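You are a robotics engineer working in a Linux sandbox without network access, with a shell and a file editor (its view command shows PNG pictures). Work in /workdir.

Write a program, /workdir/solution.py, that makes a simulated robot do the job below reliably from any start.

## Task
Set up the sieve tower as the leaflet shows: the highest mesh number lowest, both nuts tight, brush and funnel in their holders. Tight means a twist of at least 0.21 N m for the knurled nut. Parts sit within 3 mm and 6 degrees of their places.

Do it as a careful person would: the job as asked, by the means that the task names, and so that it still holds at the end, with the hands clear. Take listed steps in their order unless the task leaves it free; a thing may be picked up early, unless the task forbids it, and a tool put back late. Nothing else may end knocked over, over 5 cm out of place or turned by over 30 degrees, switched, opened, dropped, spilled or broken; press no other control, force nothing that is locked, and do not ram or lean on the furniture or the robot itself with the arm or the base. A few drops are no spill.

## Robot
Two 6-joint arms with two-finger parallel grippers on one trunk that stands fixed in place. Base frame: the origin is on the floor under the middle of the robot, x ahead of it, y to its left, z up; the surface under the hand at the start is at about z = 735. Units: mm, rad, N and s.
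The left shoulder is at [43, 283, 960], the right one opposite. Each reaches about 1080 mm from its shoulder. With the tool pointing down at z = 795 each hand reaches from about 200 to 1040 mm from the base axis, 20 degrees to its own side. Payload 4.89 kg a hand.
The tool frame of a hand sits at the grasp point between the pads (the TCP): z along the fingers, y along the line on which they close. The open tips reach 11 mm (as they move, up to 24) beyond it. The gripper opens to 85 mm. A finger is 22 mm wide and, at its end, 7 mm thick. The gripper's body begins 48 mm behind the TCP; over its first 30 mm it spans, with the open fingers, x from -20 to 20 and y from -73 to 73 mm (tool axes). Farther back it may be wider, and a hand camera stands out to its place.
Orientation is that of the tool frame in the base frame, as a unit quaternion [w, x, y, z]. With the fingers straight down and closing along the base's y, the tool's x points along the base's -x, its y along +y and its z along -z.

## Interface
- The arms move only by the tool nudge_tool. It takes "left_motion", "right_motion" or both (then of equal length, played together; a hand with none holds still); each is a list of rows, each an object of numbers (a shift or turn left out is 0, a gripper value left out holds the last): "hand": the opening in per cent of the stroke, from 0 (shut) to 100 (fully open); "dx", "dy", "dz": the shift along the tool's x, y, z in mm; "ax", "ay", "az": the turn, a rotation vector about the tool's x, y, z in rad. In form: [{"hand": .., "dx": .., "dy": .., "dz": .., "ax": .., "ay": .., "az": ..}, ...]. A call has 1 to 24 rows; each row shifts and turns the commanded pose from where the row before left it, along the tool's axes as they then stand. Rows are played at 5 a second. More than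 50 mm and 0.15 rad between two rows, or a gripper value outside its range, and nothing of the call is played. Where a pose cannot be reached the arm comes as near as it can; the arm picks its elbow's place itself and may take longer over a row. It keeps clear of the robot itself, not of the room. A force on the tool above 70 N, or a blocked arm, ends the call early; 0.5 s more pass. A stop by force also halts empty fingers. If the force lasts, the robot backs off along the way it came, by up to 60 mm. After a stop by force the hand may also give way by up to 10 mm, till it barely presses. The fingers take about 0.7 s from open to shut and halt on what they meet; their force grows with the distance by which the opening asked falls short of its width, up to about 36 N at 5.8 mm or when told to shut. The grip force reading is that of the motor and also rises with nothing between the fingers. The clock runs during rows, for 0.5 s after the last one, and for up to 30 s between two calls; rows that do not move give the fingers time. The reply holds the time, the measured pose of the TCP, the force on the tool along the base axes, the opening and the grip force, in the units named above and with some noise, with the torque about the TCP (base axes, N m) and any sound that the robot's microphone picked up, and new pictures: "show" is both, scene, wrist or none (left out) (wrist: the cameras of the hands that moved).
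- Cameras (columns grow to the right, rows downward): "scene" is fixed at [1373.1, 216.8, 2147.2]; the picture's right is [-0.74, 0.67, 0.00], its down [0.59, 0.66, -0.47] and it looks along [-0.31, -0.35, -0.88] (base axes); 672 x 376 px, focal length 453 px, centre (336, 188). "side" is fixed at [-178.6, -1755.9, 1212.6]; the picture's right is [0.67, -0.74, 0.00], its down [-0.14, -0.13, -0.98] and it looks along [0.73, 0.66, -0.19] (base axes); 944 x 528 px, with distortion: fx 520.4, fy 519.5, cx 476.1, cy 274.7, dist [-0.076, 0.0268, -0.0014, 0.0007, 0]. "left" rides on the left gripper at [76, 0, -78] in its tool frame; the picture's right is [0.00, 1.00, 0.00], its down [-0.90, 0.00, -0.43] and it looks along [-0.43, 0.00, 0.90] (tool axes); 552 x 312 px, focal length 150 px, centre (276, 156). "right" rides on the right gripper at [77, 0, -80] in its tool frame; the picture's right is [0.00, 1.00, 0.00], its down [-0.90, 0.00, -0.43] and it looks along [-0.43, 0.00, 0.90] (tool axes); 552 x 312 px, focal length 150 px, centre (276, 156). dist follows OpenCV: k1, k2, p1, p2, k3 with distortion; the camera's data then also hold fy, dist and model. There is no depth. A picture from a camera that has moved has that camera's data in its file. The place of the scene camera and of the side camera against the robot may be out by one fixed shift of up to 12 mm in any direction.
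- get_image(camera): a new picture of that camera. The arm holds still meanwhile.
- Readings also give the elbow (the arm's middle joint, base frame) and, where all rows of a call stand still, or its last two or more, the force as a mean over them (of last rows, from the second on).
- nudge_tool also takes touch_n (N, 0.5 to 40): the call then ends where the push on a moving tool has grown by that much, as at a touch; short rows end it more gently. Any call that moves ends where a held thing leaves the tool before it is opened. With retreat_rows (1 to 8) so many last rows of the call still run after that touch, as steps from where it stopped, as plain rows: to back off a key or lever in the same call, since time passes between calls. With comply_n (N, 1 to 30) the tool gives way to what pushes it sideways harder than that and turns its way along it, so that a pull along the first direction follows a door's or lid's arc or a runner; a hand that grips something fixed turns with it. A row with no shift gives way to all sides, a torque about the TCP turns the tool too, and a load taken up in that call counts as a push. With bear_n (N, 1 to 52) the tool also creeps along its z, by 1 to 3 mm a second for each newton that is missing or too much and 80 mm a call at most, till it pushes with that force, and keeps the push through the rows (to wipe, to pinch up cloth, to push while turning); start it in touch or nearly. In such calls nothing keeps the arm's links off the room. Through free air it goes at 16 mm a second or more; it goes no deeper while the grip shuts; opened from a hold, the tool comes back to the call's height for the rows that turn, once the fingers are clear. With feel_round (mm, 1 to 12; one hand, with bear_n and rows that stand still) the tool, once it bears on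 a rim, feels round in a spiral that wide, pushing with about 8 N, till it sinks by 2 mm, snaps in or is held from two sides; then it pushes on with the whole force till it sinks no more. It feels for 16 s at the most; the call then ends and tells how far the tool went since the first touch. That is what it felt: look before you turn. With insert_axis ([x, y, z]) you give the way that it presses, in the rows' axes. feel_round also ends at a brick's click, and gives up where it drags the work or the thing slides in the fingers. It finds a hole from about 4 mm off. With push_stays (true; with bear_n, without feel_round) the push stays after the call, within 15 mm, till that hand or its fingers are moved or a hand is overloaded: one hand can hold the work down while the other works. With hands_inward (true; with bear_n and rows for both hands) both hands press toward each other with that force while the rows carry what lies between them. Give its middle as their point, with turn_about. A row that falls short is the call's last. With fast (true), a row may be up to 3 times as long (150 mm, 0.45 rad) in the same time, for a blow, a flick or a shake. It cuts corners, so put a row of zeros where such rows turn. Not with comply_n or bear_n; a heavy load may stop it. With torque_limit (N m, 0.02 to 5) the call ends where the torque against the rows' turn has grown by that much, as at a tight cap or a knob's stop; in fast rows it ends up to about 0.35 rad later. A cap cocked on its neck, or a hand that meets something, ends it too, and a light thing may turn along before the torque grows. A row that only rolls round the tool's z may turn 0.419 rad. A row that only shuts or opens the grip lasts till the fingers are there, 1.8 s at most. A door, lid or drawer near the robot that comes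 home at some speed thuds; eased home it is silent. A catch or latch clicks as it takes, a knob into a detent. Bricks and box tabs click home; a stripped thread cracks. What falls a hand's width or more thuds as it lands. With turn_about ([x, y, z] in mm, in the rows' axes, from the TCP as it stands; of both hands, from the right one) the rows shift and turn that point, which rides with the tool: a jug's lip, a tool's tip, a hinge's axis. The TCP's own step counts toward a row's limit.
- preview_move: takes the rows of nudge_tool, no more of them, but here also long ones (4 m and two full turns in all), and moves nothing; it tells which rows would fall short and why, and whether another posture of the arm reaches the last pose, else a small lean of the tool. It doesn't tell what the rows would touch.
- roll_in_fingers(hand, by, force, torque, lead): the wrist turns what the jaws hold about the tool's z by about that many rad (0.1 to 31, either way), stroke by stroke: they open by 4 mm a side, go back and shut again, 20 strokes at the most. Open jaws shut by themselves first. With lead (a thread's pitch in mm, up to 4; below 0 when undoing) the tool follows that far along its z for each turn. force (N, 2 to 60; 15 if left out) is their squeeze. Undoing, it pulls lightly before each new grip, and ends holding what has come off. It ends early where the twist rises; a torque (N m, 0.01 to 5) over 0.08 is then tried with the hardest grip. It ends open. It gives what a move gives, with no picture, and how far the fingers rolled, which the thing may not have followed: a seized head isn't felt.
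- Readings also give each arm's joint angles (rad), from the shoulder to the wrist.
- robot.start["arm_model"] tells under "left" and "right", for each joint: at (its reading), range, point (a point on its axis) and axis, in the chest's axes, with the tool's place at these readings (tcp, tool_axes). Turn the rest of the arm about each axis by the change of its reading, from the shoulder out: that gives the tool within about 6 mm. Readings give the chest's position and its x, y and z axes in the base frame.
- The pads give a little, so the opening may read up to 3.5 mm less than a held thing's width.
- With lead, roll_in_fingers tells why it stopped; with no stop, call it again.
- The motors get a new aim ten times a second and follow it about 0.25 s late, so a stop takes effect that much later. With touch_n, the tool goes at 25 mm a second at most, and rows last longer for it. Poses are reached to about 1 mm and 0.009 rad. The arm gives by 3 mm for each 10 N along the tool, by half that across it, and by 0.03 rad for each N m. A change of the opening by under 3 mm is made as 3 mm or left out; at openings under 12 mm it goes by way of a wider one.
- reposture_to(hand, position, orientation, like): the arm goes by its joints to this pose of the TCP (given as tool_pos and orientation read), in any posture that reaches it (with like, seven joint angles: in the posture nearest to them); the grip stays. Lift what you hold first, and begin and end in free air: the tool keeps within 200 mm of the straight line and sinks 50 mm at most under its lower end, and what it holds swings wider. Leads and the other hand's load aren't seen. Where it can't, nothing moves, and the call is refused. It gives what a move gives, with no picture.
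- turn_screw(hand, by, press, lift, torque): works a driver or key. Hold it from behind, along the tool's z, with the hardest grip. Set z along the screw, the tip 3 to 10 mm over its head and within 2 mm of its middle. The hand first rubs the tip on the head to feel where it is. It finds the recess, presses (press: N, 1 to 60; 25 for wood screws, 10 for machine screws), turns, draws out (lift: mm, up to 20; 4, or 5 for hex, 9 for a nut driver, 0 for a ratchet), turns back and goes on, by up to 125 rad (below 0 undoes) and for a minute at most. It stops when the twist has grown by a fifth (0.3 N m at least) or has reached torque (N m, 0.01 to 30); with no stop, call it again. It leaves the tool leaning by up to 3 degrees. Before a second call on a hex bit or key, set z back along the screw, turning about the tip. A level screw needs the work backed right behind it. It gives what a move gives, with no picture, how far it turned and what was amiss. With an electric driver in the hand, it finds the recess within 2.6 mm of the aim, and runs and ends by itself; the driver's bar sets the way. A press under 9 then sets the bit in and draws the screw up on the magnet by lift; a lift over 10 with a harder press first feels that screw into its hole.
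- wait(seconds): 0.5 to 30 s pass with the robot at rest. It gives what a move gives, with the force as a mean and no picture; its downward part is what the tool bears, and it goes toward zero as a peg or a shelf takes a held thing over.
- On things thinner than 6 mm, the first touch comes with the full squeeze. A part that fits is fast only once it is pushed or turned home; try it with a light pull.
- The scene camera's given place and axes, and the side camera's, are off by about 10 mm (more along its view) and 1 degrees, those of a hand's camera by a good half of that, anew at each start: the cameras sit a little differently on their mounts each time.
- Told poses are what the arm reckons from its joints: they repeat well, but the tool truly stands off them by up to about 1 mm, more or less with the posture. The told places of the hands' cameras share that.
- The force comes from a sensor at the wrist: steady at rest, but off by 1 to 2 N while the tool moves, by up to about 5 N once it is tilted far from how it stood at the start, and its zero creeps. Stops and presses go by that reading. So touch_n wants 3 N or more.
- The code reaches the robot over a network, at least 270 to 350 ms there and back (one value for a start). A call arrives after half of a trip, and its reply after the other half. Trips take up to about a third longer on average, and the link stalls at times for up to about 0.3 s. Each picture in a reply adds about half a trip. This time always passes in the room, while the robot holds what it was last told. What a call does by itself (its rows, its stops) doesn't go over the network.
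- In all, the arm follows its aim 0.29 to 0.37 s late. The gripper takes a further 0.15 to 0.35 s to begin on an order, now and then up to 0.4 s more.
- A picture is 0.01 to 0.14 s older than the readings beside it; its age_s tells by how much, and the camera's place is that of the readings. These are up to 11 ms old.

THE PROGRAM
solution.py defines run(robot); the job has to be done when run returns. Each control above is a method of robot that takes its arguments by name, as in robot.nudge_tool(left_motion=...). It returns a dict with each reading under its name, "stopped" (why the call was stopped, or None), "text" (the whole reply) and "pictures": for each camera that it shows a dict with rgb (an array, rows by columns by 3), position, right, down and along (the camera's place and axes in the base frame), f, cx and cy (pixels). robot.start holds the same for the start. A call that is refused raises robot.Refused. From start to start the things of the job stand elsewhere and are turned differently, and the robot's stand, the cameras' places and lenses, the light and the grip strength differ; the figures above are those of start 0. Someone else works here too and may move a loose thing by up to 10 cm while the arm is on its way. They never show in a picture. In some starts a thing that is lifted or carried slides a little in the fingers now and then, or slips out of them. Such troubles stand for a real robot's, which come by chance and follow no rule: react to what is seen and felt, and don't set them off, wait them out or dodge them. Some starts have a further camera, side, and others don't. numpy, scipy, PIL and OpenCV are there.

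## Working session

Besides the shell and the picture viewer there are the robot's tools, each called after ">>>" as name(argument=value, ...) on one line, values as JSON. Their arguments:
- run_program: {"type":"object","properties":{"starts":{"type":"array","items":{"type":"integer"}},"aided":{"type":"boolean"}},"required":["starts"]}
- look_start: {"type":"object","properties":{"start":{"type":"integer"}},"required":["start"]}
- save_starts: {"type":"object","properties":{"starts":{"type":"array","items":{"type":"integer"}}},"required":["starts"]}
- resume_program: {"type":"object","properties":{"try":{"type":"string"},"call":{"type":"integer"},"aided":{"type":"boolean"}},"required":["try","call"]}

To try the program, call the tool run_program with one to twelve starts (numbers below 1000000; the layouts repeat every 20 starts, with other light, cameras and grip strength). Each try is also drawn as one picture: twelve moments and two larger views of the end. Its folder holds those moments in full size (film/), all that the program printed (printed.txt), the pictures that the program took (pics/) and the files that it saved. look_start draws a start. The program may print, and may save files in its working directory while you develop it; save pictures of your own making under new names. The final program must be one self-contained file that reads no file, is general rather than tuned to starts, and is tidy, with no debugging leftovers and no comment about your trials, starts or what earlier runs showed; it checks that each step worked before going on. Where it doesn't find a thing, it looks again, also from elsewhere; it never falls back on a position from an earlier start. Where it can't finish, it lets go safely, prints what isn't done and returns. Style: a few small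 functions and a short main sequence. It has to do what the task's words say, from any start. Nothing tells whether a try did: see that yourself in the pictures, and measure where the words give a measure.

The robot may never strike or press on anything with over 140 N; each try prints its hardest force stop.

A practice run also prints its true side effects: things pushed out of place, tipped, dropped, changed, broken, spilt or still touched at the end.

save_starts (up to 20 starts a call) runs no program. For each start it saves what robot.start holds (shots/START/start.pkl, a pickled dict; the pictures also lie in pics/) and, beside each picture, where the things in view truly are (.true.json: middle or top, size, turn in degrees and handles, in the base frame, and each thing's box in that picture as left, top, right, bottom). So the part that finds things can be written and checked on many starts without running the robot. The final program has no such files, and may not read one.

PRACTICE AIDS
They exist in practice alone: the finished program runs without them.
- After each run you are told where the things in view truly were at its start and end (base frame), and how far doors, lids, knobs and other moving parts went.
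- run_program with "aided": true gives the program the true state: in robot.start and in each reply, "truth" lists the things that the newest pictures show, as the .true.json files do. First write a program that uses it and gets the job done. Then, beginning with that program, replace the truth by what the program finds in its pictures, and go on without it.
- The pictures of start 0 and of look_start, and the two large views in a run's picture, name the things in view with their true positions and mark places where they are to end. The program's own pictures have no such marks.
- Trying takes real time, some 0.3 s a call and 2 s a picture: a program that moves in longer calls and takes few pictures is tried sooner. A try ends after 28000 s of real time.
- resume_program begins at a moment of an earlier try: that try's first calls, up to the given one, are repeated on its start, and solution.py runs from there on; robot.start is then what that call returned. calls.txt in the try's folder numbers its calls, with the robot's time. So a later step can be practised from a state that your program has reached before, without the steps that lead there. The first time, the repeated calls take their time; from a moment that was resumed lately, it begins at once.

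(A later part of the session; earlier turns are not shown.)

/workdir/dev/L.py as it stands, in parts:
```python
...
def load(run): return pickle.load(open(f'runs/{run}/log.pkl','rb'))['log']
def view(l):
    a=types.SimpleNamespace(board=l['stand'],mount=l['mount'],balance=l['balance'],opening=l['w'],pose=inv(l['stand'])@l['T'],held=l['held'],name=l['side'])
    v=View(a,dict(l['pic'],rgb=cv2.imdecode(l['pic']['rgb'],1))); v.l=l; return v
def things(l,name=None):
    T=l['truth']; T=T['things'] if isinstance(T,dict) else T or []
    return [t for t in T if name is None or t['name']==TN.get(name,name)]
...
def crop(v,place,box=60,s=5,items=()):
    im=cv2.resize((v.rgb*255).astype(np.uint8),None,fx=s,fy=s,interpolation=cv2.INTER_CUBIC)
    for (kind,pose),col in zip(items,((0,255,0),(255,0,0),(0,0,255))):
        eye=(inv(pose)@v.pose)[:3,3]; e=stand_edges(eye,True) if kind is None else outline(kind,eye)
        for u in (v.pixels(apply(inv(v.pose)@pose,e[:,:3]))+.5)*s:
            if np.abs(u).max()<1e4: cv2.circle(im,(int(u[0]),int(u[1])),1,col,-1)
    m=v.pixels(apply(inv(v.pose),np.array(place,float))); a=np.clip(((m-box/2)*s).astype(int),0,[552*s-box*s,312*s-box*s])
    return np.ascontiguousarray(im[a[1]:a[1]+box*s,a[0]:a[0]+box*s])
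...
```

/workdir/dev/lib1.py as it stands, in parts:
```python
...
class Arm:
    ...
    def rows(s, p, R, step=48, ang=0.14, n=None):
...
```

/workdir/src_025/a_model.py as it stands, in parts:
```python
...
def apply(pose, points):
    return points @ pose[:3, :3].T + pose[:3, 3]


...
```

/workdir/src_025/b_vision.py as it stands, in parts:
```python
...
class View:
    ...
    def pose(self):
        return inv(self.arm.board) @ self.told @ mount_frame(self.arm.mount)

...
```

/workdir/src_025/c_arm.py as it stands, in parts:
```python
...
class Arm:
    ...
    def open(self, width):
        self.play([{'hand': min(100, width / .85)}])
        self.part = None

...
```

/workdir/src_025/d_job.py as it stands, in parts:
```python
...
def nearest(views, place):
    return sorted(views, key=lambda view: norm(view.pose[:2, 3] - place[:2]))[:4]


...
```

```bash
cd /workdir; export OMP_NUM_THREADS=1; cat > dev/mkf.py <<'E'
# small data set of funnel drops: near views + surveys, with the true centre / tilt / yaw
exec(open('dev/L.py').read())
import glob,re
D=[]
for f in sorted(glob.glob('runs/025*/log.pkl'))+['runs/022_start96/log.pkl','runs/020_start52/log.pkl','runs/020_start48/log.pkl','runs/021_start64/log.pkl']:
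    run=f.split('/')[1]; log=load(run); seen={}
    for i,l in enumerate(log):
        if l['part']!='funnel' or l['tag'] not in('survey','close_views') : continue
        if l['tag']=='survey' and (log[i-1]['tag']=='survey' and i-seen.get('last',-99)<8): continue
        if l['tag']=='close_views' and i-seen.get('lastc',-99)==1: continue
        seen['last' if l['tag']=='survey' else 'lastc']=i
        grp=log[i:i+(8 if l['tag']=='survey' else 2)]
        T=[(g,t) for g in grp for t in things(g,'funnel')]
        if not T or any(g['tag']!=l['tag'] for g in grp): continue
        g,t=T[0]; c=apply(inv(g['stand']),np.array(t['centre'],float))
        if t['tilt']<20: continue
        key=tuple((c//4).astype(int)); e=seen.setdefault(key,dict(run=run,c=c,tilt=t['tilt'],t=t,survey=[],near=[]))
        if not e['survey'] and not e['near']: D.append(e)
        k='survey' if l['tag']=='survey' else 'near'
        if len(e[k])<(1 if k=='survey' else 5): e[k].append([dict(g,truth=None) for g in grp])
pickle.dump(D,open('dev/funnels.pkl','wb'))
for i,e in enumerate(D): print(i,e['run'][-3:],e['c'].round(),e['tilt'],len(e['survey']),len(e['near']),end=' | ')
print(D[0]['t'])
E
python3 dev/mkf.py; cat > dev/t31.py <<'E'
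exec(open('dev/L.py').read())
D=[e for e in pickle.load(open('dev/funnels.pkl','rb')) if e['survey'] and not 70<e['tilt']<76]; rows=[]
for e in D[:9]:
    V=nearest([view(l) for l in e['survey'][0]],e['c'])[:3]; W=sorted([view(l) for g in e['near'] for l in g],key=lambda v:norm(v.pose[:3,3]-e['c']))[:1]
    rows.append(np.vstack([cv2.resize(crop(v,e['c'],b,4),(140,140)) for v,b in zip(V+W,(44,44,44,90))]))
cv2.imwrite('v/a.png',np.hstack(rows)[...,::-1]); print([(e['run'][-3:],e['tilt']) for e in D[:9]])
E
python3 dev/t31.py
```

```text
0 120 [  83. -114.  760.] 73 1 5 | 1 121 [ -24. -103.  768.] 89 1 5 | 2 121 [ -26. -104.  767.] 89 1 4 | 3 123 [-151.  -55.  780.] 180 1 5 | 4 125 [ -81. -105.  760.] 73 1 2 | 5 125 [   7. -155.  760.] 73 1 3 | 6 125 [   6. -157.  760.] 73 0 1 | 7 125 [   6. -187.  760.] 73 1 2 | 8 127 [-79. -35. 768.] 57 1 5 | 9 127 [-79. -37. 767.] 57 1 5 | 10 130 [-129. -130.  780.] 180 1 5 | 11 131 [  12. -151.  760.] 73 1 2 | 12 131 [  44. -141.  775.] 102 1 5 | 13 131 [  44. -139.  775.] 102 1 5 | 14 134 [  54. -196.  760.] 73 1 5 | 15 134 [  19. -103.  768.] 57 1 4 | 16 134 [  20. -101.  767.] 57 1 5 | 17 138 [   3. -189.  780.] 180 1 5 | 18 138 [   5. -188.  779.] 180 1 4 | 19 138 [  13. -171.  779.] 180 1 5 | 20 138 [  11. -172.  780.] 180 1 5 | 21 t96 [ -60. -177.  760.] 73 1 5 | 22 t52 [  56. -186.  759.] 73 1 5 | 23 t48 [ 115. -199.  753.] 85 1 5 | 24 t48 [ 114. -201.  754.] 85 1 4 | 25 t64 [  29. -145.  761.] 72 1 4 | 26 t64 [-144.  -47.  760.] 73 0 1 | {'name': 'powder funnel', 'centre': [809.0, -65.0, 760.0], 'size': [44.0, 42.0, 66.0], 'yaw': 149.0, 'tilt': 73, 'foot_top_z': [722.0, 798.0]}
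[('121', 89), ('121', 89), ('123', 180), ('127', 57), ('127', 57), ('130', 180), ('131', 102), ('131', 102), ('134', 57)]
```

View /workdir/v/a.png

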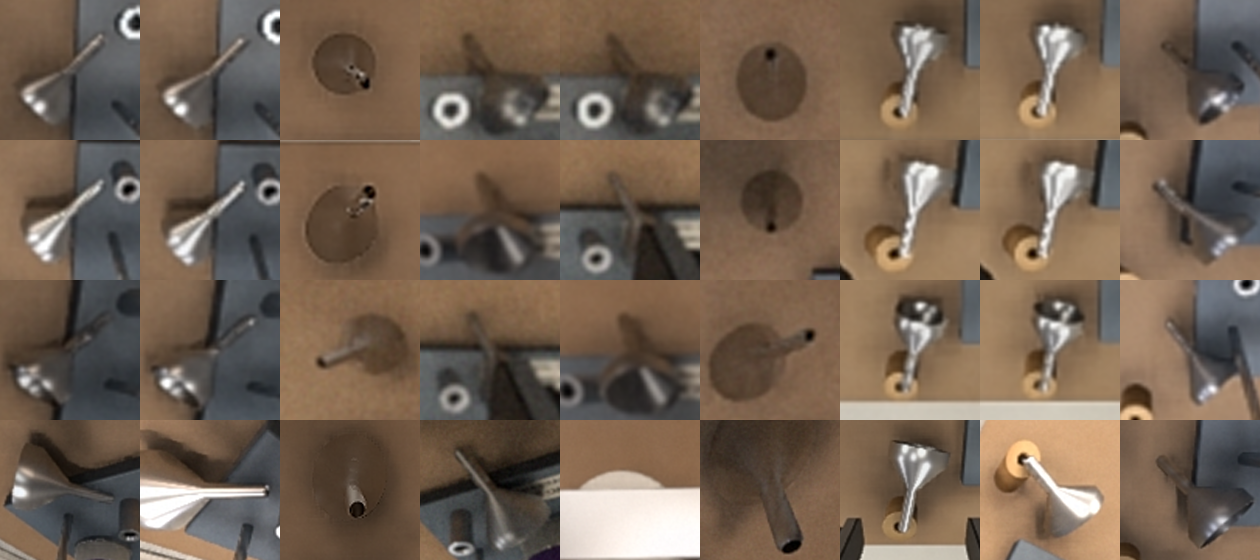

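```bash
cd /workdir && wc -l src/* && cat src/a_model* && cat src/b_vision*
```

```text
  277 src/a_model.py
  274 src/b_vision.py
  163 src/c_arm.py
  568 src/d_job.py
 1282 total
"""Builds the sieve tower: pan, sieves, lid, clamp bar, buffers, nuts, funnel and brush.

Lengths are in mm and angles in rad. Poses are 4 x 4 matrices. Unless named otherwise they are
given in the board's frame: its origin lies on the floor under the middle of the stand's ring, as
the stand is first found; x points away from the robot, y along the two rods to the left, z up.
"""
import contextlib
import itertools
import math
from dataclasses import dataclass, field, replace

import cv2
import numpy as np
from numpy.linalg import inv, norm
from scipy.ndimage import maximum_filter1d
from scipy.spatial import ConvexHull
from scipy.spatial.distance import cdist
from scipy.spatial.transform import Rotation

# ---------------------------------------------------------------- the work place and the parts

TABLE_TOP, TABLE_EDGE = 735, -245
BOARD = (-201, 119, -400, 400, 735, 747)      # boxes: x from, x to, y from, y to, z from, z to
PLATE = (-78, 46, -100, 100, 747, 763)
LABEL = (-70.7, -49.2, -42.6, 42.6, 763, 763)
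BAR = (-86, 86, -12, 12, 0, 10)
ROD_Y, ROD_TOP = 70, 950
HOLDER_X, HOLDER_Y, HOLDER_TOP = -56, 66, 792.5
SOCKETS = ((4, -304.6), (77, -149.6))         # wooden, fixed to the board
WALL_Y, LEAFLET_X = 550, 150
PITCH, TWIST = 1.25, .35                      # of the nuts; the twist (N m) lies safely over the 0.21 asked for
BOARD_RGB = np.array([0.56, 0.47, 0.40])      # under neutral light


@dataclass(eq=False)
class Kind:
    profile: list         # (radius, height) round the part's own axis; None for the bar
    width: float          # between the pads
    band: tuple           # the heights between which the pads may take it
    depth: float          # how far it goes down into or over its seat
    play: float = 3       # a touch that is less than this above the seat counts as seated
    pitches: tuple = (0,)  # how the hand may lean against the axis when it sets it there
    squeeze: float = 0    # the opening that holds it, in per cent
    leeway: float = 7     # how much higher than planned the fingers may take it
    two_way: bool = False  # the same upside down
    floor: tuple = (0, 0)  # radius and height of the floor of its hollow
    tinted: float = 0     # the height from which it shows its own colour
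    lying: float = 1.57   # its tilt when it lies on its side
    sure: float = .5      # the likeness in near pictures from which it counts as seen
    room: float = 16      # how much wider than it the fingers open

    @property
    def gape(self):
        return self.width + self.room


PAN = Kind([(0, 0), (29.5, 0), (29.5, 25), (26.7, 25)], 59, (10, 25), 6, floor=(26.7, 4), sure=.54)
SIEVE = Kind([(26, 0), (26, 5), (29.5, 5), (29.5, 20), (26.5, 20)], 59, (6.5, 20), 5, floor=(26.5, 5.3))
LID = Kind([(26, 0), (26, 5), (29.5, 5), (29.5, 11), (13, 11), (13, 23), (0, 23)], 26, (12.5, 23), 5,
           pitches=(0, .2, -.2))
CLAMP = Kind(None, 24, (2, 10), 37, 8, leeway=4, two_way=True)
BUFFER = Kind([(5, 0), (11, 0), (11, 12), (5, 12)], 22, (2, 12), 27, 2.5, squeeze=18, two_way=True, sure=.4)
NUT = Kind([(3.3, 0), (14, 0), (14, 13), (3.3, 13)], 28, (2.5, 13), 15, 10, sure=.42)
FUNNEL = Kind([(3.5, 0), (3.5, 32), (21.5, 56), (21.5, 66), (20, 66), (0, 66)], 44, (44, 66), 30, 10,
              (-.5, -.7, -.9), tinted=62, lying=1.25, sure=.38)
BRUSH = Kind([(6, 0), (6, 76), (7.7, 95.5), (0, 95.5)], 12, (35, 70), 30, 10,
             (-.5, -.7, -.9), leeway=11, tinted=76, lying=1.55, sure=.35)
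ANY_PITCH = (0, .2, -.2, .4, -.4, .6, -.6, 1, -1, 1.57, -1.57)

# Other places at which a lying funnel or brush can be taken, if only to get it out of a tight spot.
SIDEWAYS = tuple(sign * pitch for pitch in (1.25, 1.57, 1.9, 2.2, 2.5) for sign in (1, -1))
OTHER_GRIPS = {FUNNEL: [replace(FUNNEL, width=7, band=(z, z), room=10, pitches=SIDEWAYS) for z in (18, 6)],
               BRUSH: [replace(BRUSH, band=(z, z), room=10, pitches=(*SIDEWAYS, .6, -.6, 1, -1))
                       for z in (52, 37, 65, 22, 7)]}

# Colours: hue (degrees), saturation and brightness, each from and to.
METAL = ((-180, 360), (0, .16), (.2, 9))
RUBBER = ((-180, 360), (0, .4), (0, .3))
BRASS = ((33, 58), (.4, 1), (.15, 9))
BRISTLE = ((-30, 40), (0, .5), (0, .4))
DARK_METAL = ((-180, 360), (0, .17), (0, .7))
MESHES = {325: ((252, 325), (.2, 1), (.1, 9)),    # purple
          200: ((203, 245), (.22, 1), (.1, 9)),   # blue
          150: ((160, 198), (.22, 1), (.1, 9)),   # teal
          100: ((80, 152), (.2, 1), (.1, 9)),     # green
          80: ((36, 62), (.4, 1), (.1, 9)),       # yellow
          60: ((13, 30), (.45, 1), (.1, 9)),      # orange
          40: ((-20, 11), (.33, 1), (.1, 9))}     # red


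@dataclass(eq=False)
class Part:
    name: str
    kind: Kind
    colour: tuple
    goal: np.ndarray      # the pose in which it is to end
    pose: np.ndarray = None   # of the middle of its foot, as last known
    placed: bool = False
    misses: list = field(default_factory=list)    # where it was looked for in vain


def parts_in_order():
    """The parts in the leaflet's order."""
    sieves = [Part(f'sieve {mesh}', SIEVE, MESHES[mesh], frame((0, 0, 783.5 + 15 * level)))
              for level, mesh in enumerate(sorted(MESHES, reverse=True))]
    return [Part('catch pan', PAN, METAL, frame((0, 0, 763.5))), *sieves,
            Part('lid', LID, METAL, frame((0, 0, 888.5))),
            Part('clamp bar', CLAMP, METAL, frame((0, 0, 913)) @ yawed(math.pi / 2)),
            Part('right buffer', BUFFER, RUBBER, frame((0, -ROD_Y, 923))),
            Part('left buffer', BUFFER, RUBBER, frame((0, ROD_Y, 923))),
            Part('right nut', NUT, BRASS, frame((0, -ROD_Y, 935))),
            Part('left nut', NUT, BRASS, frame((0, ROD_Y, 935))),
            Part('funnel', FUNNEL, DARK_METAL, frame((HOLDER_X, -HOLDER_Y, 763))),
            Part('brush', BRUSH, BRISTLE, frame((HOLDER_X, HOLDER_Y, 763)))]


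class Trouble(Exception):
    """A step did not work as meant."""


# ---------------------------------------------------------------- geometry

UP = np.array([0., 0., 1.])
DOWN = np.diag([-1., 1., -1., 1.])            # the fingers down, closing along y


def frame(place=(0, 0, 0), turn=(0, 0, 0)):
    pose = np.eye(4)
    pose[:3, :3] = cv2.Rodrigues(np.array(turn, float))[0]
    pose[:3, 3] = place
    return pose


def apply(pose, points):
    return points @ pose[:3, :3].T + pose[:3, 3]


def unit(vectors):
    return vectors / (norm(vectors, axis=-1, keepdims=True) + 1e-9)


def yawed(angle):
    return frame(turn=(0, 0, angle))


def pitched(angle):
    return frame(turn=(0, angle, 0))


def around(tilt, count, arc=2 * math.pi):
    """Turns that tilt a thing alike, towards so many sides."""
    return [yawed(arc * i / count) @ pitched(tilt) for i in range(count)]


def raised(pose, height):
    return frame(UP * height) @ pose


def tilt_of(pose):
    return math.acos(min(1, max(-1, pose[2, 2])))


def inside(box, points, margin=0):
    x, y = points[..., 0], points[..., 1]
    return (x > box[0] - margin) & (x < box[1] + margin) & (y > box[2] - margin) & (y < box[3] + margin)


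def ground(points, margin=0):
    """The height of the plate, the board or the table under the points."""
    return np.where(inside(PLATE, points, margin), PLATE[5],
                    np.where(inside(BOARD, points, margin), BOARD[5], TABLE_TOP))


def corners(box):
    return np.array(list(itertools.product(box[:2], box[2:4], box[4:])), float)


def segment(a, b, count):
    """Points on a line, as rows of place and direction."""
    a, b = np.array(a, float), np.array(b, float)
    places = a + (np.arange(count)[:, None] + .5) / count * (b - a)
    return np.hstack([places, np.tile(unit(b - a), (count, 1))])


def circle(radius, centre):
    """Points on a level circle, as rows of place and direction."""
    angles = np.linspace(0, 2 * math.pi, int(10 + 1.2 * radius), endpoint=False)
    cos, sin, zero = np.cos(angles), np.sin(angles), 0 * angles
    return np.stack([centre[0] + radius * cos, centre[1] + radius * sin, centre[2] + zero, -sin, cos, zero], 1)


def box_edges(box, eye, spacing, inner=True):
    """The level edges of a box that the eye sees; without inner, only those of its outline."""
    ends = corners(box)[[0, 4, 6, 2], :2]
    edges = []
    for a, b in zip(ends, np.roll(ends, -1, 0)):
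        facing = box[4] < box[5] and (eye[:2] - a) @ [b[1] - a[1], a[0] - b[0]] > 0
        heights = [box[4]] * int(facing) + [box[5]] * int(inner or not facing)
        edges += [segment((*a, z), (*b, z), int(norm(b - a) / spacing) + 1) for z in heights]
    return np.vstack(edges)


def unhidden(kind, rows, eye):
    """The rows whose places the turned body does not hide from the eye."""
    rays = rows[:, None, :3] + np.geomspace(1.5, 70, 14)[:, None] * unit(eye - rows[:, :3])[:, None]
    radii, heights = np.transpose(kind.profile)
    out, up = norm(rays[..., :2], axis=-1), rays[..., 2]
    hollow = (out < kind.floor[0]) & (up > kind.floor[1])
    return rows[(hollow | (out > np.interp(up, heights, radii, left=0, right=0) - .4)).all(1)]


def outline(kind, eye):
    """The edges of a part that the eye sees, in the part's frame."""
    if kind.profile is None:
        return np.vstack([box_edges(BAR, eye, 6)] + [circle(5, (x, 0, BAR[5])) for x in (-ROD_Y, ROD_Y)])
    edges = [circle(r, (0, 0, z)) for r, z in [*kind.profile, kind.floor] if r]
    for (r0, z0), (r1, z1) in zip(kind.profile, kind.profile[1:]):
        if z1 - z0 > 4:
            graze = (r0 + (r1 - r0) * (eye[2] - z0) / (z1 - z0)) / (norm(eye[:2]) + 1e-9)
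            for sign in (1, -1) if abs(graze) < .9 else ():
                angle = math.atan2(eye[1], eye[0]) + sign * math.acos(graze)
                out = np.array([math.cos(angle), math.sin(angle)])
                edges.append(segment((*r0 * out, z0), (*r1 * out, z1), int((z1 - z0) / 4)))
    return unhidden(kind, np.vstack(edges), eye)


def skin(kind, eye):
    """Points on the coloured faces of a part that the eye sees, in the part's frame."""
    if kind.profile is None:
        return np.array([(x, y, BAR[5]) for x in np.linspace(-80, 80, 7) for y in (-7, 7)])
    rows = np.vstack([circle((r0 + r1) / 2, (0, 0, (z0 + z1) / 2))[::2]
                      for (r0, z0), (r1, z1) in zip(kind.profile, kind.profile[1:]) if z0 >= kind.tinted])
    seen = unhidden(kind, rows, eye)
    return (seen if len(seen) else rows)[:, :3]


def hull(kind):
    """Points that enclose a part, in its frame."""
    if kind.profile is None:
        return np.array(list(itertools.product(np.linspace(BAR[0], BAR[1], 13), BAR[2:4], BAR[4:])))
    return np.vstack([circle(r, (0, 0, z))[::2, :3] for r, z in kind.profile])


def middle(kind):
    return UP * hull(kind)[:, 2].max() / 2


def flipped(kind):
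    """The turn that sets a part on its head in the same place."""
    return frame(2 * middle(kind)) @ pitched(math.pi)


def centre_of(part):
    return apply(part.pose, middle(part.kind))


def stand_edges(eye, detail=True, board=False):
    edges = [box_edges(PLATE, eye, 10)] + [box_edges(BOARD, eye, 20, inner=False)] * board
    if detail:
        edges += [box_edges(LABEL, eye, 7), circle(34, (0, 0, 768.5))]
        edges += [circle(r, (HOLDER_X, y, HOLDER_TOP)) for r, y in ((10.5, HOLDER_Y), (9.3, -HOLDER_Y))]
    return np.vstack(edges)


def tip_reach(opening):
    """How far the finger tips stand beyond the TCP."""
    return 24.2 - 13 * (max(opening - 10, 0) / 75) ** 2.2


def gripper_blocks(opening):
    """The corners of the blocks that the fingers and the body fill in the tool frame, the pads first."""
    half, tip = opening / 2, tip_reach(opening)
    cuts = [(11, half, half + 7, tip), (11, half, half + 9, tip - 28), (15, half, half + 27, tip - 44),
            (20, min(half, 25), 65 + opening / 10, -62), (20, 0, 66, -85)]      # x, y from, y to, z
    fingers = [[(sx * x, side * y, z) for x, *ys, z in pair for sx in (1, -1) for y in ys]
               for pair in zip(cuts, cuts[1:]) for side in (1, -1)]
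    return np.array(fingers + [corners((-21, 21, -40, 40, -80, -48))])

# ---------------------------------------------------------------- pictures

STILL = np.zeros((1, 3))


class View:
    """A picture of a hand's camera, prepared for comparing it with outlines and colours."""

    def __init__(self, arm, picture):
        self.arm, self.rgb = arm, picture['rgb'].astype(np.float32) / 255
        self.focus, self.centre = picture['f'], np.array([picture['cx'], picture['cy']]) - .5
        axes = Rotation.from_matrix(np.stack([picture[k] for k in ('right', 'down', 'along')], 1))
        self.told = frame(picture['position'], axes.as_rotvec())
        self.lab = cv2.GaussianBlur(cv2.cvtColor(self.rgb, cv2.COLOR_RGB2Lab), (0, 0), .6)
        self.free = np.ones(self.rgb.shape[:2], np.float32)
        for block in gripper_blocks(arm.opening):
            covered = self.pixels(apply(inv(self.pose) @ arm.pose, block))
            cv2.fillConvexPoly(self.free, cv2.convexHull(covered.round().astype(np.int32)), 0)
        self.free = cv2.erode(self.free, np.ones((5, 5)))
        dx, dy = (cv2.Sobel(self.lab, cv2.CV_32F, i, 1 - i, scale=1 / 8) for i in (1, 0))
        xx, xy, yy = ((a * b).sum(2) for a, b in ((dx, dx), (dx, dy), (dy, dy)))
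        self.grain = np.dstack([(yy - xx) / (xx + yy + 4), -2 * xy / (xx + yy + 4), np.ones_like(xx)])
        self.grain *= self.free[..., None]
        self.masks = {}

    @property
    def pose(self):
        return inv(self.arm.board) @ self.told @ mount_frame(self.arm.mount)

    def pixels(self, points):
        """Where points of the camera's frame lie in the picture."""
        return self.centre + self.focus * points[..., :2] / np.maximum(points[..., 2:], 1)

    def strokes(self, to_camera, edges):
        """The edges' pixels and their directions in the picture."""
        pixels = self.pixels(apply(to_camera, edges[:, :3]))
        return pixels, unit(self.pixels(apply(to_camera, edges[:, :3] + edges[:, 3:] / 10)) - pixels)

    def under(self, image, points, shifts):
        """The image's values at the points, for each of their shifts."""
        points, shifts = apply(inv(self.pose), points), shifts @ self.pose[:3, :3]
        return sample(image, self.pixels(points.astype(np.float32) + shifts.astype(np.float32)[:, None]))

    def mask(self, colour):
        """For each pixel: whether it has the colour, and whether it is clear of the hand."""
        if colour not in self.masks:
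            hsv = cv2.cvtColor(self.rgb * self.arm.balance.astype(np.float32), cv2.COLOR_RGB2HSV)
            hsv[..., 0] = (hsv[..., 0] + 30) % 360 - 30
            hsv[..., 1] *= hsv[..., 2] > .1       # the tint of black is only grain
            low, high = np.transpose(colour)
            self.masks[colour] = np.dstack([((hsv >= low) & (hsv <= high)).all(2) * self.free, self.free])
        return self.masks[colour]


def mount_frame(mount):
    return frame(mount[:3], mount[3:] / 150)


def sample(image, pixels):
    flat = pixels.reshape(len(pixels), -1, 2).astype(np.float32)
    return cv2.remap(image, flat, None, cv2.INTER_LINEAR).reshape(pixels.shape[:-1] + image.shape[2:])


def nearest_edges(view, pixels, directions, reach):
    """Seeks across each stroke for the picture's edge. Gives its pixel, the normal and a weight."""
    normals = directions[:, ::-1] * [1, -1]
    steps = np.arange(-reach - 1, reach + 1.1, .5)
    across = pixels[:, None] + steps[:, None] * normals[:, None]
    colours = sum(sample(view.lab, across + along * directions[:, None]) for along in (-1, 0, 1)) / 3
    slope = norm(colours[:, 2:] - colours[:, :-2], axis=2)
    before, here, after, steps = slope[:, :-2], slope[:, 1:-1], slope[:, 2:], steps[2:-2]
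    peaks = here * (here >= before) * (here >= after)
    best = np.arange(len(pixels)), (peaks * np.exp(-1.4 * (steps / reach) ** 2)).argmax(1)
    fine = (before - after)[best] / (2 * (before - 2 * here + after)[best] - 1e-9)
    found = pixels + (steps[best[1]] + np.clip(fine, -.5, .5) / 2)[:, None] * normals
    usable = (sample(view.free, pixels) > .99) & (sample(view.free, found) > .99) & (peaks[best] > 1)
    return found, normals, usable * np.minimum(peaks[best] / 6, 1)


def fit_edges(views, edges_for, to_camera, values, stiffness, reaches):
    """Adjusts values, held to their first guess by stiffness, till the edges lie on the pictures'."""
    guess, count = values, len(values)
    for reach in reaches:
        matrix, pull = np.diag(stiffness) + np.eye(count) * .02, stiffness * (values - guess)
        for view in views:
            now = to_camera(view, values)
            edges = edges_for(inv(now)[:3, 3])
            pixels, directions = view.strokes(now, edges)
            found, normals, weights = nearest_edges(view, pixels, directions, reach)
            miss = ((pixels - found) * normals).sum(1)
            weights = weights / (1 + (4 * miss / reach) ** 2) ** 1.5
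            moved = [view.pixels(apply(to_camera(view, values + step), edges[:, :3])) for step in np.eye(count) / 100]
            slopes = ((np.array(moved) - pixels) * normals).sum(2) * 100
            matrix, pull = matrix + slopes * weights @ slopes.T, pull + slopes @ (weights * miss)
        values = values - np.linalg.solve(matrix, pull)
    return values


def edge_scores(view, pose, edges, shifts=STILL):
    """For each shift of the pose: how well the picture's edges run along these, and how many are in sight."""
    x, y = view.strokes(inv(view.pose) @ pose, edges)[1].T
    grain = view.under(view.grain, apply(pose, edges[:, :3]), shifts)
    return np.stack([(grain[..., 0] * (x * x - y * y) + grain[..., 1] * 2 * x * y).mean(1), grain[..., 2].mean(1)])


def likeness(part, views, pose, shifts=STILL):
    """For each shift of the pose: how much the pictures look like the part, up to about 1."""
    eyes = [(inv(pose) @ view.pose)[:3, 3] for view in views]
    coloured, seen = sum(view.under(view.mask(part.colour), apply(pose, skin(part.kind, eye)), shifts).mean(1).T
                         for view, eye in zip(views, eyes))
    enough = min(len(views), 2.5) * .6
    scores = np.minimum(.15 + 2 * coloured / np.maximum(seen, enough / 2), 1)
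    worth = scores >= min(.5, scores.max())
    along, seen = sum(edge_scores(view, pose, outline(part.kind, eye), shifts[worth]) for view, eye in zip(views, eyes))
    scores[worth] *= along / np.maximum(seen, enough)
    return scores * worth


def exactness(part, views, pose):
    """Like likeness for one pose, but stricter: only edges that lie on the outline count."""
    hits = seen = 0
    for view in views:
        pixels, directions = view.strokes(inv(view.pose) @ pose, outline(part.kind, (inv(pose) @ view.pose)[:3, 3]))
        found, _, weights = nearest_edges(view, pixels, directions, 1.5)
        hits += np.mean(np.sqrt(weights) * np.exp(-(norm(found - pixels, axis=1) / .8) ** 2))
        seen += np.mean(sample(view.free, pixels))
    return hits / max(seen, .4)


def merit(part, views, pose):
    return exactness(part, views, pose) + likeness(part, views, pose)[0] / 2


# How stiffly a fit holds the part's shifts and turns, each along and about its own x, y and z.
LOOSE, LEVEL = (0, 0, .02, .02, .02, 0), (0, 0, 1e6, 1e6, 1e6, 0)
ON_ROD, IN_HAND = (0, 0, .02, 1e6, 1e6, 0), (.1, 1e6, .1, 1e6, 3, 1e6)


def refined(part, views, pose, stiffness=LOOSE, reaches=(4, 3, 2.5, 2, 1.5, 1.5)):
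    """The pose, shifted and turned in the part's own frame till it fits the pictures."""
    centre, stiffness = frame(middle(part.kind)), np.array(stiffness, float)
    stiffness[3] += 1e6 * (part.kind is CLAMP)
    about, back = pose @ centre, inv(centre)
    cameras = {view: inv(view.pose) @ about for view in views}
    change = lambda values: frame(values[:3], values[3:] / 30) @ back
    values = fit_edges(views, lambda eye: outline(part.kind, eye), lambda view, v: cameras[view] @ change(v),
                       np.zeros(6), stiffness, reaches)
    return about @ change(values)


def resting_turns(kind):
    """The ways a part may lie: first the usual ones, then the others."""
    if kind is CLAMP:
        return around(0, 48, math.pi), around(.1, 72)
    if kind in (FUNNEL, BRUSH):
        return around(0, 1), around(kind.lying, 36) + around(math.pi, 1)
    if kind in (BUFFER, NUT):
        return around(0, 1), around(.7, 4) + around(math.pi / 2, 8, math.pi)
    return around(0, 1), around(.43, 8) + around(math.pi, 1) + around(math.pi / 2, 12)


def candidates(part, views, turns, centres, half, step, others=(), keep=4):
    """The likeliest poses of the part, resting in one of the turns, in squares round the centres."""
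    grid = np.array(list(itertools.product(np.arange(-half, half + 1, step), repeat=2)), float)
    found, body = [], hull(part.kind)
    for turn, centre in itertools.product(turns, centres):
        turn = turn @ frame(-middle(part.kind))
        turned = apply(turn, body)
        lowest = turned[:, 2].min()
        foot = turned[turned[:, 2] < lowest + 1, :2].mean(0)
        pose = frame((*centre, BOARD[5] - lowest)) @ turn
        shifts = np.column_stack([grid, ground(grid + centre + foot) - BOARD[5]])
        scores = likeness(part, views, pose, shifts)
        for place, radius in others:
            scores[norm(grid + centre - place, axis=1) < radius] = -1
        found.append((scores.max(), frame(shifts[scores.argmax()]) @ pose))
    return [refined(part, views, pose, LEVEL if abs(pose[2, 2]) > .999 else LOOSE)
            for _, pose in sorted(found, key=lambda f: -f[0])[:keep]]


def oddness(kind, pose):
    """How many things speak against a loose part resting like this."""
    points = apply(pose, hull(kind))
    gap = (points[:, 2] - ground(points, -2)).min()
    leans, on_step = .02 < tilt_of(pose) < 1.2, np.ptp(ground(points, 2)) > 0
    return sum([abs(gap) > 3.5, leans and not on_step, tilt_of(pose) > 2.6, leans and tilt_of(pose) < .2])


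def examine(part, views, centre):
    """The pose near the centre that explains the pictures best."""
    usual, unusual = resting_turns(part.kind)
    poses = candidates(part, views, usual, [centre], 16, 2) + candidates(part, views, unusual, [centre], 16, 2, keep=7)
    return max(poses, key=lambda pose: merit(part, views, pose) - .12 * oddness(part.kind, pose)
               - .03 * (tilt_of(pose) > .02))


def examine_goal(part, views):
    """The pose in its seat, or caught above it, that explains the pictures best."""
    goal, across = part.goal, range(-16, 17, 2)
    shifts = np.array(list(itertools.product(across, across, range(0, int(part.kind.depth) + 9, 2))), float)
    starts = [shifts[likeness(part, views, goal, shifts).argmax()]] + [UP * height for height in (0, 4, 8, 12)]
    stiffness = ON_ROD if part.kind in (BUFFER, NUT) else LOOSE
    poses = [refined(part, views, frame(shift) @ goal, stiffness) for shift in starts]
    return max(poses, key=lambda pose: merit(part, views, pose) - .015 * min(norm((pose - goal)[:3, 3]), 5))


def rough_stand(views):
    """The match and the pose (base frame) of the dark blue plate on the brown board."""
    xs, ys = np.arange(150, 1150, 4.), np.arange(-600, 700, 4.)
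    floor = np.stack([*np.meshgrid(xs, ys, indexing='ij'), np.full((len(xs), len(ys)), 757.)], -1)
    patch = np.stack(np.meshgrid(np.arange(-140, 101, 4.), np.arange(-180, 181, 4.), [0], indexing='ij'), -1)[:, :, 0]
    yellow = seen = 0
    for view in views:
        pixels, yellowness = view.pixels(apply(inv(view.told), floor)), view.lab[..., 2]
        yellow += sample((yellowness - yellowness.mean()) * view.free, pixels)
        seen += sample(view.free, pixels)
    in_sight = cv2.matchTemplate(np.minimum(seen, 1), np.ones(patch.shape[:2], np.float32), cv2.TM_CCORR)
    matches = []
    for yaw in np.arange(-.4, .41, .05):
        template = np.where(inside(PLATE, apply(yawed(-yaw), patch)), -1, 1).astype(np.float32)
        scores = cv2.matchTemplate(yellow / (seen + .01), template, cv2.TM_CCOEFF_NORMED)
        _, match, _, (j, i) = cv2.minMaxLoc(scores * in_sight / template.size)
        matches.append((match, frame((xs[i] + 140, ys[j] + 180, 0), (0, 0, yaw))))
    return max(matches, key=lambda match: match[0])


def shifted(values):
    """A fit's three shifts and its turn about the upright, as a pose."""
    return frame(values[:3], (0, 0, values[3] / 200))


def fit_camera(arm, views):
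    """Fits the board's place and the camera's seat on the hand. Gives how well they then fit."""
    def to_camera(view, values):
        return inv(view.told @ mount_frame(values[4:])) @ board @ shifted(values)

    board, mount, stiffness, fits = arm.board, arm.mount, np.array([0, 0, 10, 0] + [.02] * 6), []
    for dx, dy in itertools.product((0, -9, 9), repeat=2):
        values = np.r_[dx, dy, 0, 0, mount]
        for detail, reaches in ((False, (9, 8, 7, 6, 5, 4, 3)), (True, (3, 2, 2, 1.5, 1.5))):
            values = fit_edges(views, lambda eye: stand_edges(eye, detail, True), to_camera, values, stiffness, reaches)
        arm.board, arm.mount = board @ shifted(values), values[4:]
        fits.append((stand_likeness(views, np.eye(4)), arm.board, arm.mount))
    quality, arm.board, arm.mount = max(fits, key=lambda fit: fit[0])
    return quality


def fit_stand(views, stand):
    """The stand's pose on the board that fits the views best, sought round the given one."""
    fits = [fit_edges(views, stand_edges, lambda view, values: inv(view.pose) @ stand @ shifted(values),
                      np.array([dx, dy, 0, turn]), np.array([0, 0, 1e6, 0]), (6, 5, 4, 3, 2, 2, 1.5, 1.5, 1.5))
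            for dx, dy, turn in itertools.product((0., -9, 9), repeat=3) if dx * dy == 0]
    return max((stand @ shifted(values) for values in fits), key=lambda pose: stand_likeness(views, pose))


def stand_likeness(views, stand):
    scores = []
    for view in views:
        edges = np.vstack([box_edges(box, (inv(stand) @ view.pose)[:3, 3], 6) for box in (PLATE, LABEL)])
        along, seen = edge_scores(view, stand, edges)[:, 0]
        scores.append(along / max(seen, .3))
    return np.mean(scores)


def white_balance(views):
    """The gains that give the board its known colour."""
    spots = np.array(list(itertools.product(range(-190, 110, 15), range(-390, 390, 15), [BOARD[5]])), float)
    colours = []
    for view in views:
        pixels = view.pixels(apply(inv(view.pose), spots[~inside(PLATE, spots, 20)]))
        colours.append(sample(view.rgb, pixels)[sample(view.free, pixels) > .99])
    return BOARD_RGB / np.median(np.vstack(colours), 0)
```

```bash
cd /workdir && cat src/c_arm*
```

```text
# ---------------------------------------------------------------- the arms

def angles_of(tool):
    """The lean (a level rotation vector) and the yaw that together turn DOWN into the tool's pose."""
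    lean = unit(np.cross(tool[:3, 2], UP)) * tilt_of(tool @ DOWN)
    level = frame(turn=-lean) @ tool @ DOWN
    return np.array([*lean[:2], math.atan2(level[1, 0], level[0, 0])])


def between(start, end, step):
    """Tool poses from start to end, at most step apart. The wrist never winds past half a turn."""
    a, b = (np.r_[pose[:3, 3], angles_of(pose)] for pose in (start, end))
    count = int(max(norm((b - a)[:3]) / step, norm((b - a)[3:]) / .1)) + 2
    return [frame(v[:3], (*v[3:5], 0)) @ yawed(v[5]) @ DOWN for v in np.linspace(a, b, count)]


def change_between(start, end):
    """The shift and the turn from one pose to another, in the axes of the first."""
    change = inv(start) @ end
    return np.r_[change[:3, 3], Rotation.from_matrix(change[:3, :3]).as_rotvec()]


def aimed(place, yaw=0, pitch=0):
    return frame(place) @ yawed(yaw) @ pitched(pitch) @ DOWN


class Arm:
    """One arm, with its own reckoning of where the board is and how its camera sits."""

    def __init__(self, robot, name, side):
        self.robot, self.name, self.side, self.reply = robot, name, side, robot.start
        self.shoulder = np.add(robot.start['chest position'], robot.start['arm_model'][name]['point'][0])
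        self.board, self.mount, self.balance = np.eye(4), np.zeros(6), np.ones(3)
        self.part, self.held = None, None     # what it holds, and its pose in the tool frame
        self.failures = []                    # the tool's poses at which the present step went wrong

    @property
    def pose(self):
        turn = Rotation.from_quat(np.roll(self.reply[f'{self.name}_orientation'], -1))
        return inv(self.board) @ frame(self.reply[f'{self.name}_tool_pos'], turn.as_rotvec())

    @property
    def opening(self):
        return self.reply[f'{self.name}_gripper_width']

    def wrist(self, tool):
        """Where the three wrist joints would be, and how far the arm would stretch."""
        shoulder, last = apply(inv(self.board), self.shoulder), apply(tool, -242 * UP)
        x, y, _ = last - shoulder
        heading = math.atan2(y, x) + self.side * math.asin(min(1, 134 / math.hypot(x, y)))
        outward = self.side * np.array([-math.sin(heading), math.cos(heading), 0])
        second = last + 100 * self.side * unit(np.cross(outward, tool[:3, 2]))
        first = second + 127 * outward
        return np.array([first, second, last]), norm(first - shoulder)

    def reaches(self, tool):
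        return 170 < self.wrist(tool)[1] < 808

    def within_reach(self, tool):
        """The pose, drawn towards the shoulder as far as need be."""
        inward = unit((apply(inv(self.board), self.shoulder) - tool[:3, 3]) * [1, 1, 0])
        poses = (frame(inward * shift) @ tool for shift in range(0, 400, 10))
        return next((pose for pose in poses if self.reaches(pose)), tool)

    def play(self, rows, **options):
        """Plays the rows. Tells whether a touch ended them."""
        for first in range(0, len(rows), 24):
            self.reply = self.robot.nudge_tool(**{f'{self.name}_motion': rows[first:first + 24]}, **options)
            stop = self.reply['stopped']
            if stop and any(word in stop for word in ('left the tool', 'passed its limit', 'blocked')):
                raise Trouble(stop)
            if stop:
                return True
        return False

    def move(self, target, step=45, **options):
        path = between(self.pose, target, step)
        return self.play([dict(zip(('dx', 'dy', 'dz', 'ax', 'ay', 'az'), change_between(a, b).tolist()))
                          for a, b in zip(path, path[1:])], **options)

    def ease(self, target, step=12):
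        """Moves slowly and stops at a touch. One touch may be the sensor's error; a second is not."""
        if all(self.move(target, size, touch_n=5) for size in (step, 4)):
            raise Trouble('something is in the way')

    def settle(self, target):
        """Takes out what a move left of its error."""
        for _ in range(4):
            error = change_between(self.pose, target)
            if norm(error[:3]) < .35 and norm(error[3:]) < .003:
                break
            self.move(target, 5)
        if norm(change_between(self.pose, target)[:3]) > 2:
            raise Trouble('the hand did not get where it was sent')

    def open(self, width):
        self.play([{'hand': min(100, width / .85)}])
        self.part = None

    def look(self):
        return View(self, self.robot.get_image(camera=self.name)['pictures'][self.name])


# ---------------------------------------------------------------- keeping clear of things

CAMERA = np.array([77, 0, -80])
CAMERA_AND_WRIST = [corners(box) for box in ((20, 100, -22, 22, -110, -58), (-50, -20, -22, 22, -105, -72),
                                             (-40, 40, -40, 40, -240, -85))]
STAND_POINTS = np.vstack(
    [circle(8 if z < 915 else 4, (0, y, z))[::2] for y in (-ROD_Y, ROD_Y) for z in np.arange(ROD_TOP, 765, -12.3)]
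    + [circle(10.5, (HOLDER_X, y, z)) for y in (-HOLDER_Y, HOLDER_Y) for z in (777, HOLDER_TOP)])[:, :3]
SOCKET_POINTS = np.vstack([circle(13, (*place, z)) for place in SOCKETS for z in (761, 775)])[:, :3]


def room_gap(points):
    """How far the points are from the ground, the wall and the leaning leaflet."""
    x, y, z = np.moveaxis(points, -1, 0)
    return np.min([z - ground(points), WALL_Y - y, (LEAFLET_X - x) * .87 + (z - TABLE_TOP) * .5], 0)


class Space:
    """Tells how near an arm's hand, and what it holds, would come to the room and the obstacles' points."""

    def __init__(self, arm, points, opening, load=()):
        self.arm, self.points = arm, points
        self.blocks = np.array([*gripper_blocks(opening), *CAMERA_AND_WRIST, *load])
        self.faces = np.array([ConvexHull(block).equations for block in self.blocks], np.float32)
        self.slack = np.r_[.5, .5, np.full(len(self.blocks) - 2, 4), 75, 60, 60]

    def gaps(self, tool):
        """The room that is left round each block of the hand and each wrist joint."""
        local, joints = apply(inv(tool), self.points).astype(np.float32), self.arm.wrist(tool)[0]
        local = local[norm(local[:, :2], axis=1) < 140]
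        to_points = (self.faces[..., :3] @ local.T + self.faces[..., 3:]).max(1).min(1, initial=99)
        return np.r_[np.minimum(to_points, room_gap(apply(tool, self.blocks)).min(1)),
                     np.minimum(cdist(joints, self.points).min(1), room_gap(joints))] - self.slack

    def strain(self, tool):
        """How awkward it is to come straight down to this pose; infinite where it cannot be done."""
        *lean, yaw = angles_of(tool)
        top = max(1000 * inside(PLATE, tool[:3, 3], 10) - tool[2, 3], 35)
        if (abs(yaw) > 2.15 or norm(lean) > 1.15 or abs(tool[2, 1]) > .2 or self.arm.side * tool[1, 3] < -130
                or not self.arm.reaches(raised(tool, top))):
            return math.inf
        gaps = np.min([self.gaps(raised(tool, height)) for height in (0, 20, 50, 90, 140)], 0)
        if gaps.min() < 0:
            return math.inf
        repeats = sum(norm((tool - old)[:2, 3]) < 25 and norm((tool - old)[:3, :3]) < .5 for old in self.arm.failures)
        return ((np.maximum(14 - gaps, 0) ** 2).sum() / 40 + abs(yaw) + 6 * norm(lean) + 15 * abs(tool[2, 1])
                + 8 * repeats)

    def cover(self, tool, place):
        """How much taller things stand in the way when the hand's camera looks at the place."""
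        rays = self.points[self.points[:, 2] > place[2] + 25] - place
        return max(0, 20 - norm(np.cross(rays, unit(apply(tool, CAMERA) - place)), axis=1).min(initial=20)) / 2

    def clear_height(self, tool, lowest):
        """The least height at which the hand passes safely here."""
        for height in np.arange(lowest, 1130, 30):
            if self.gaps(raised(tool, height - tool[2, 3])).min() > 12:
                return height
        return max(lowest, 1040)
```

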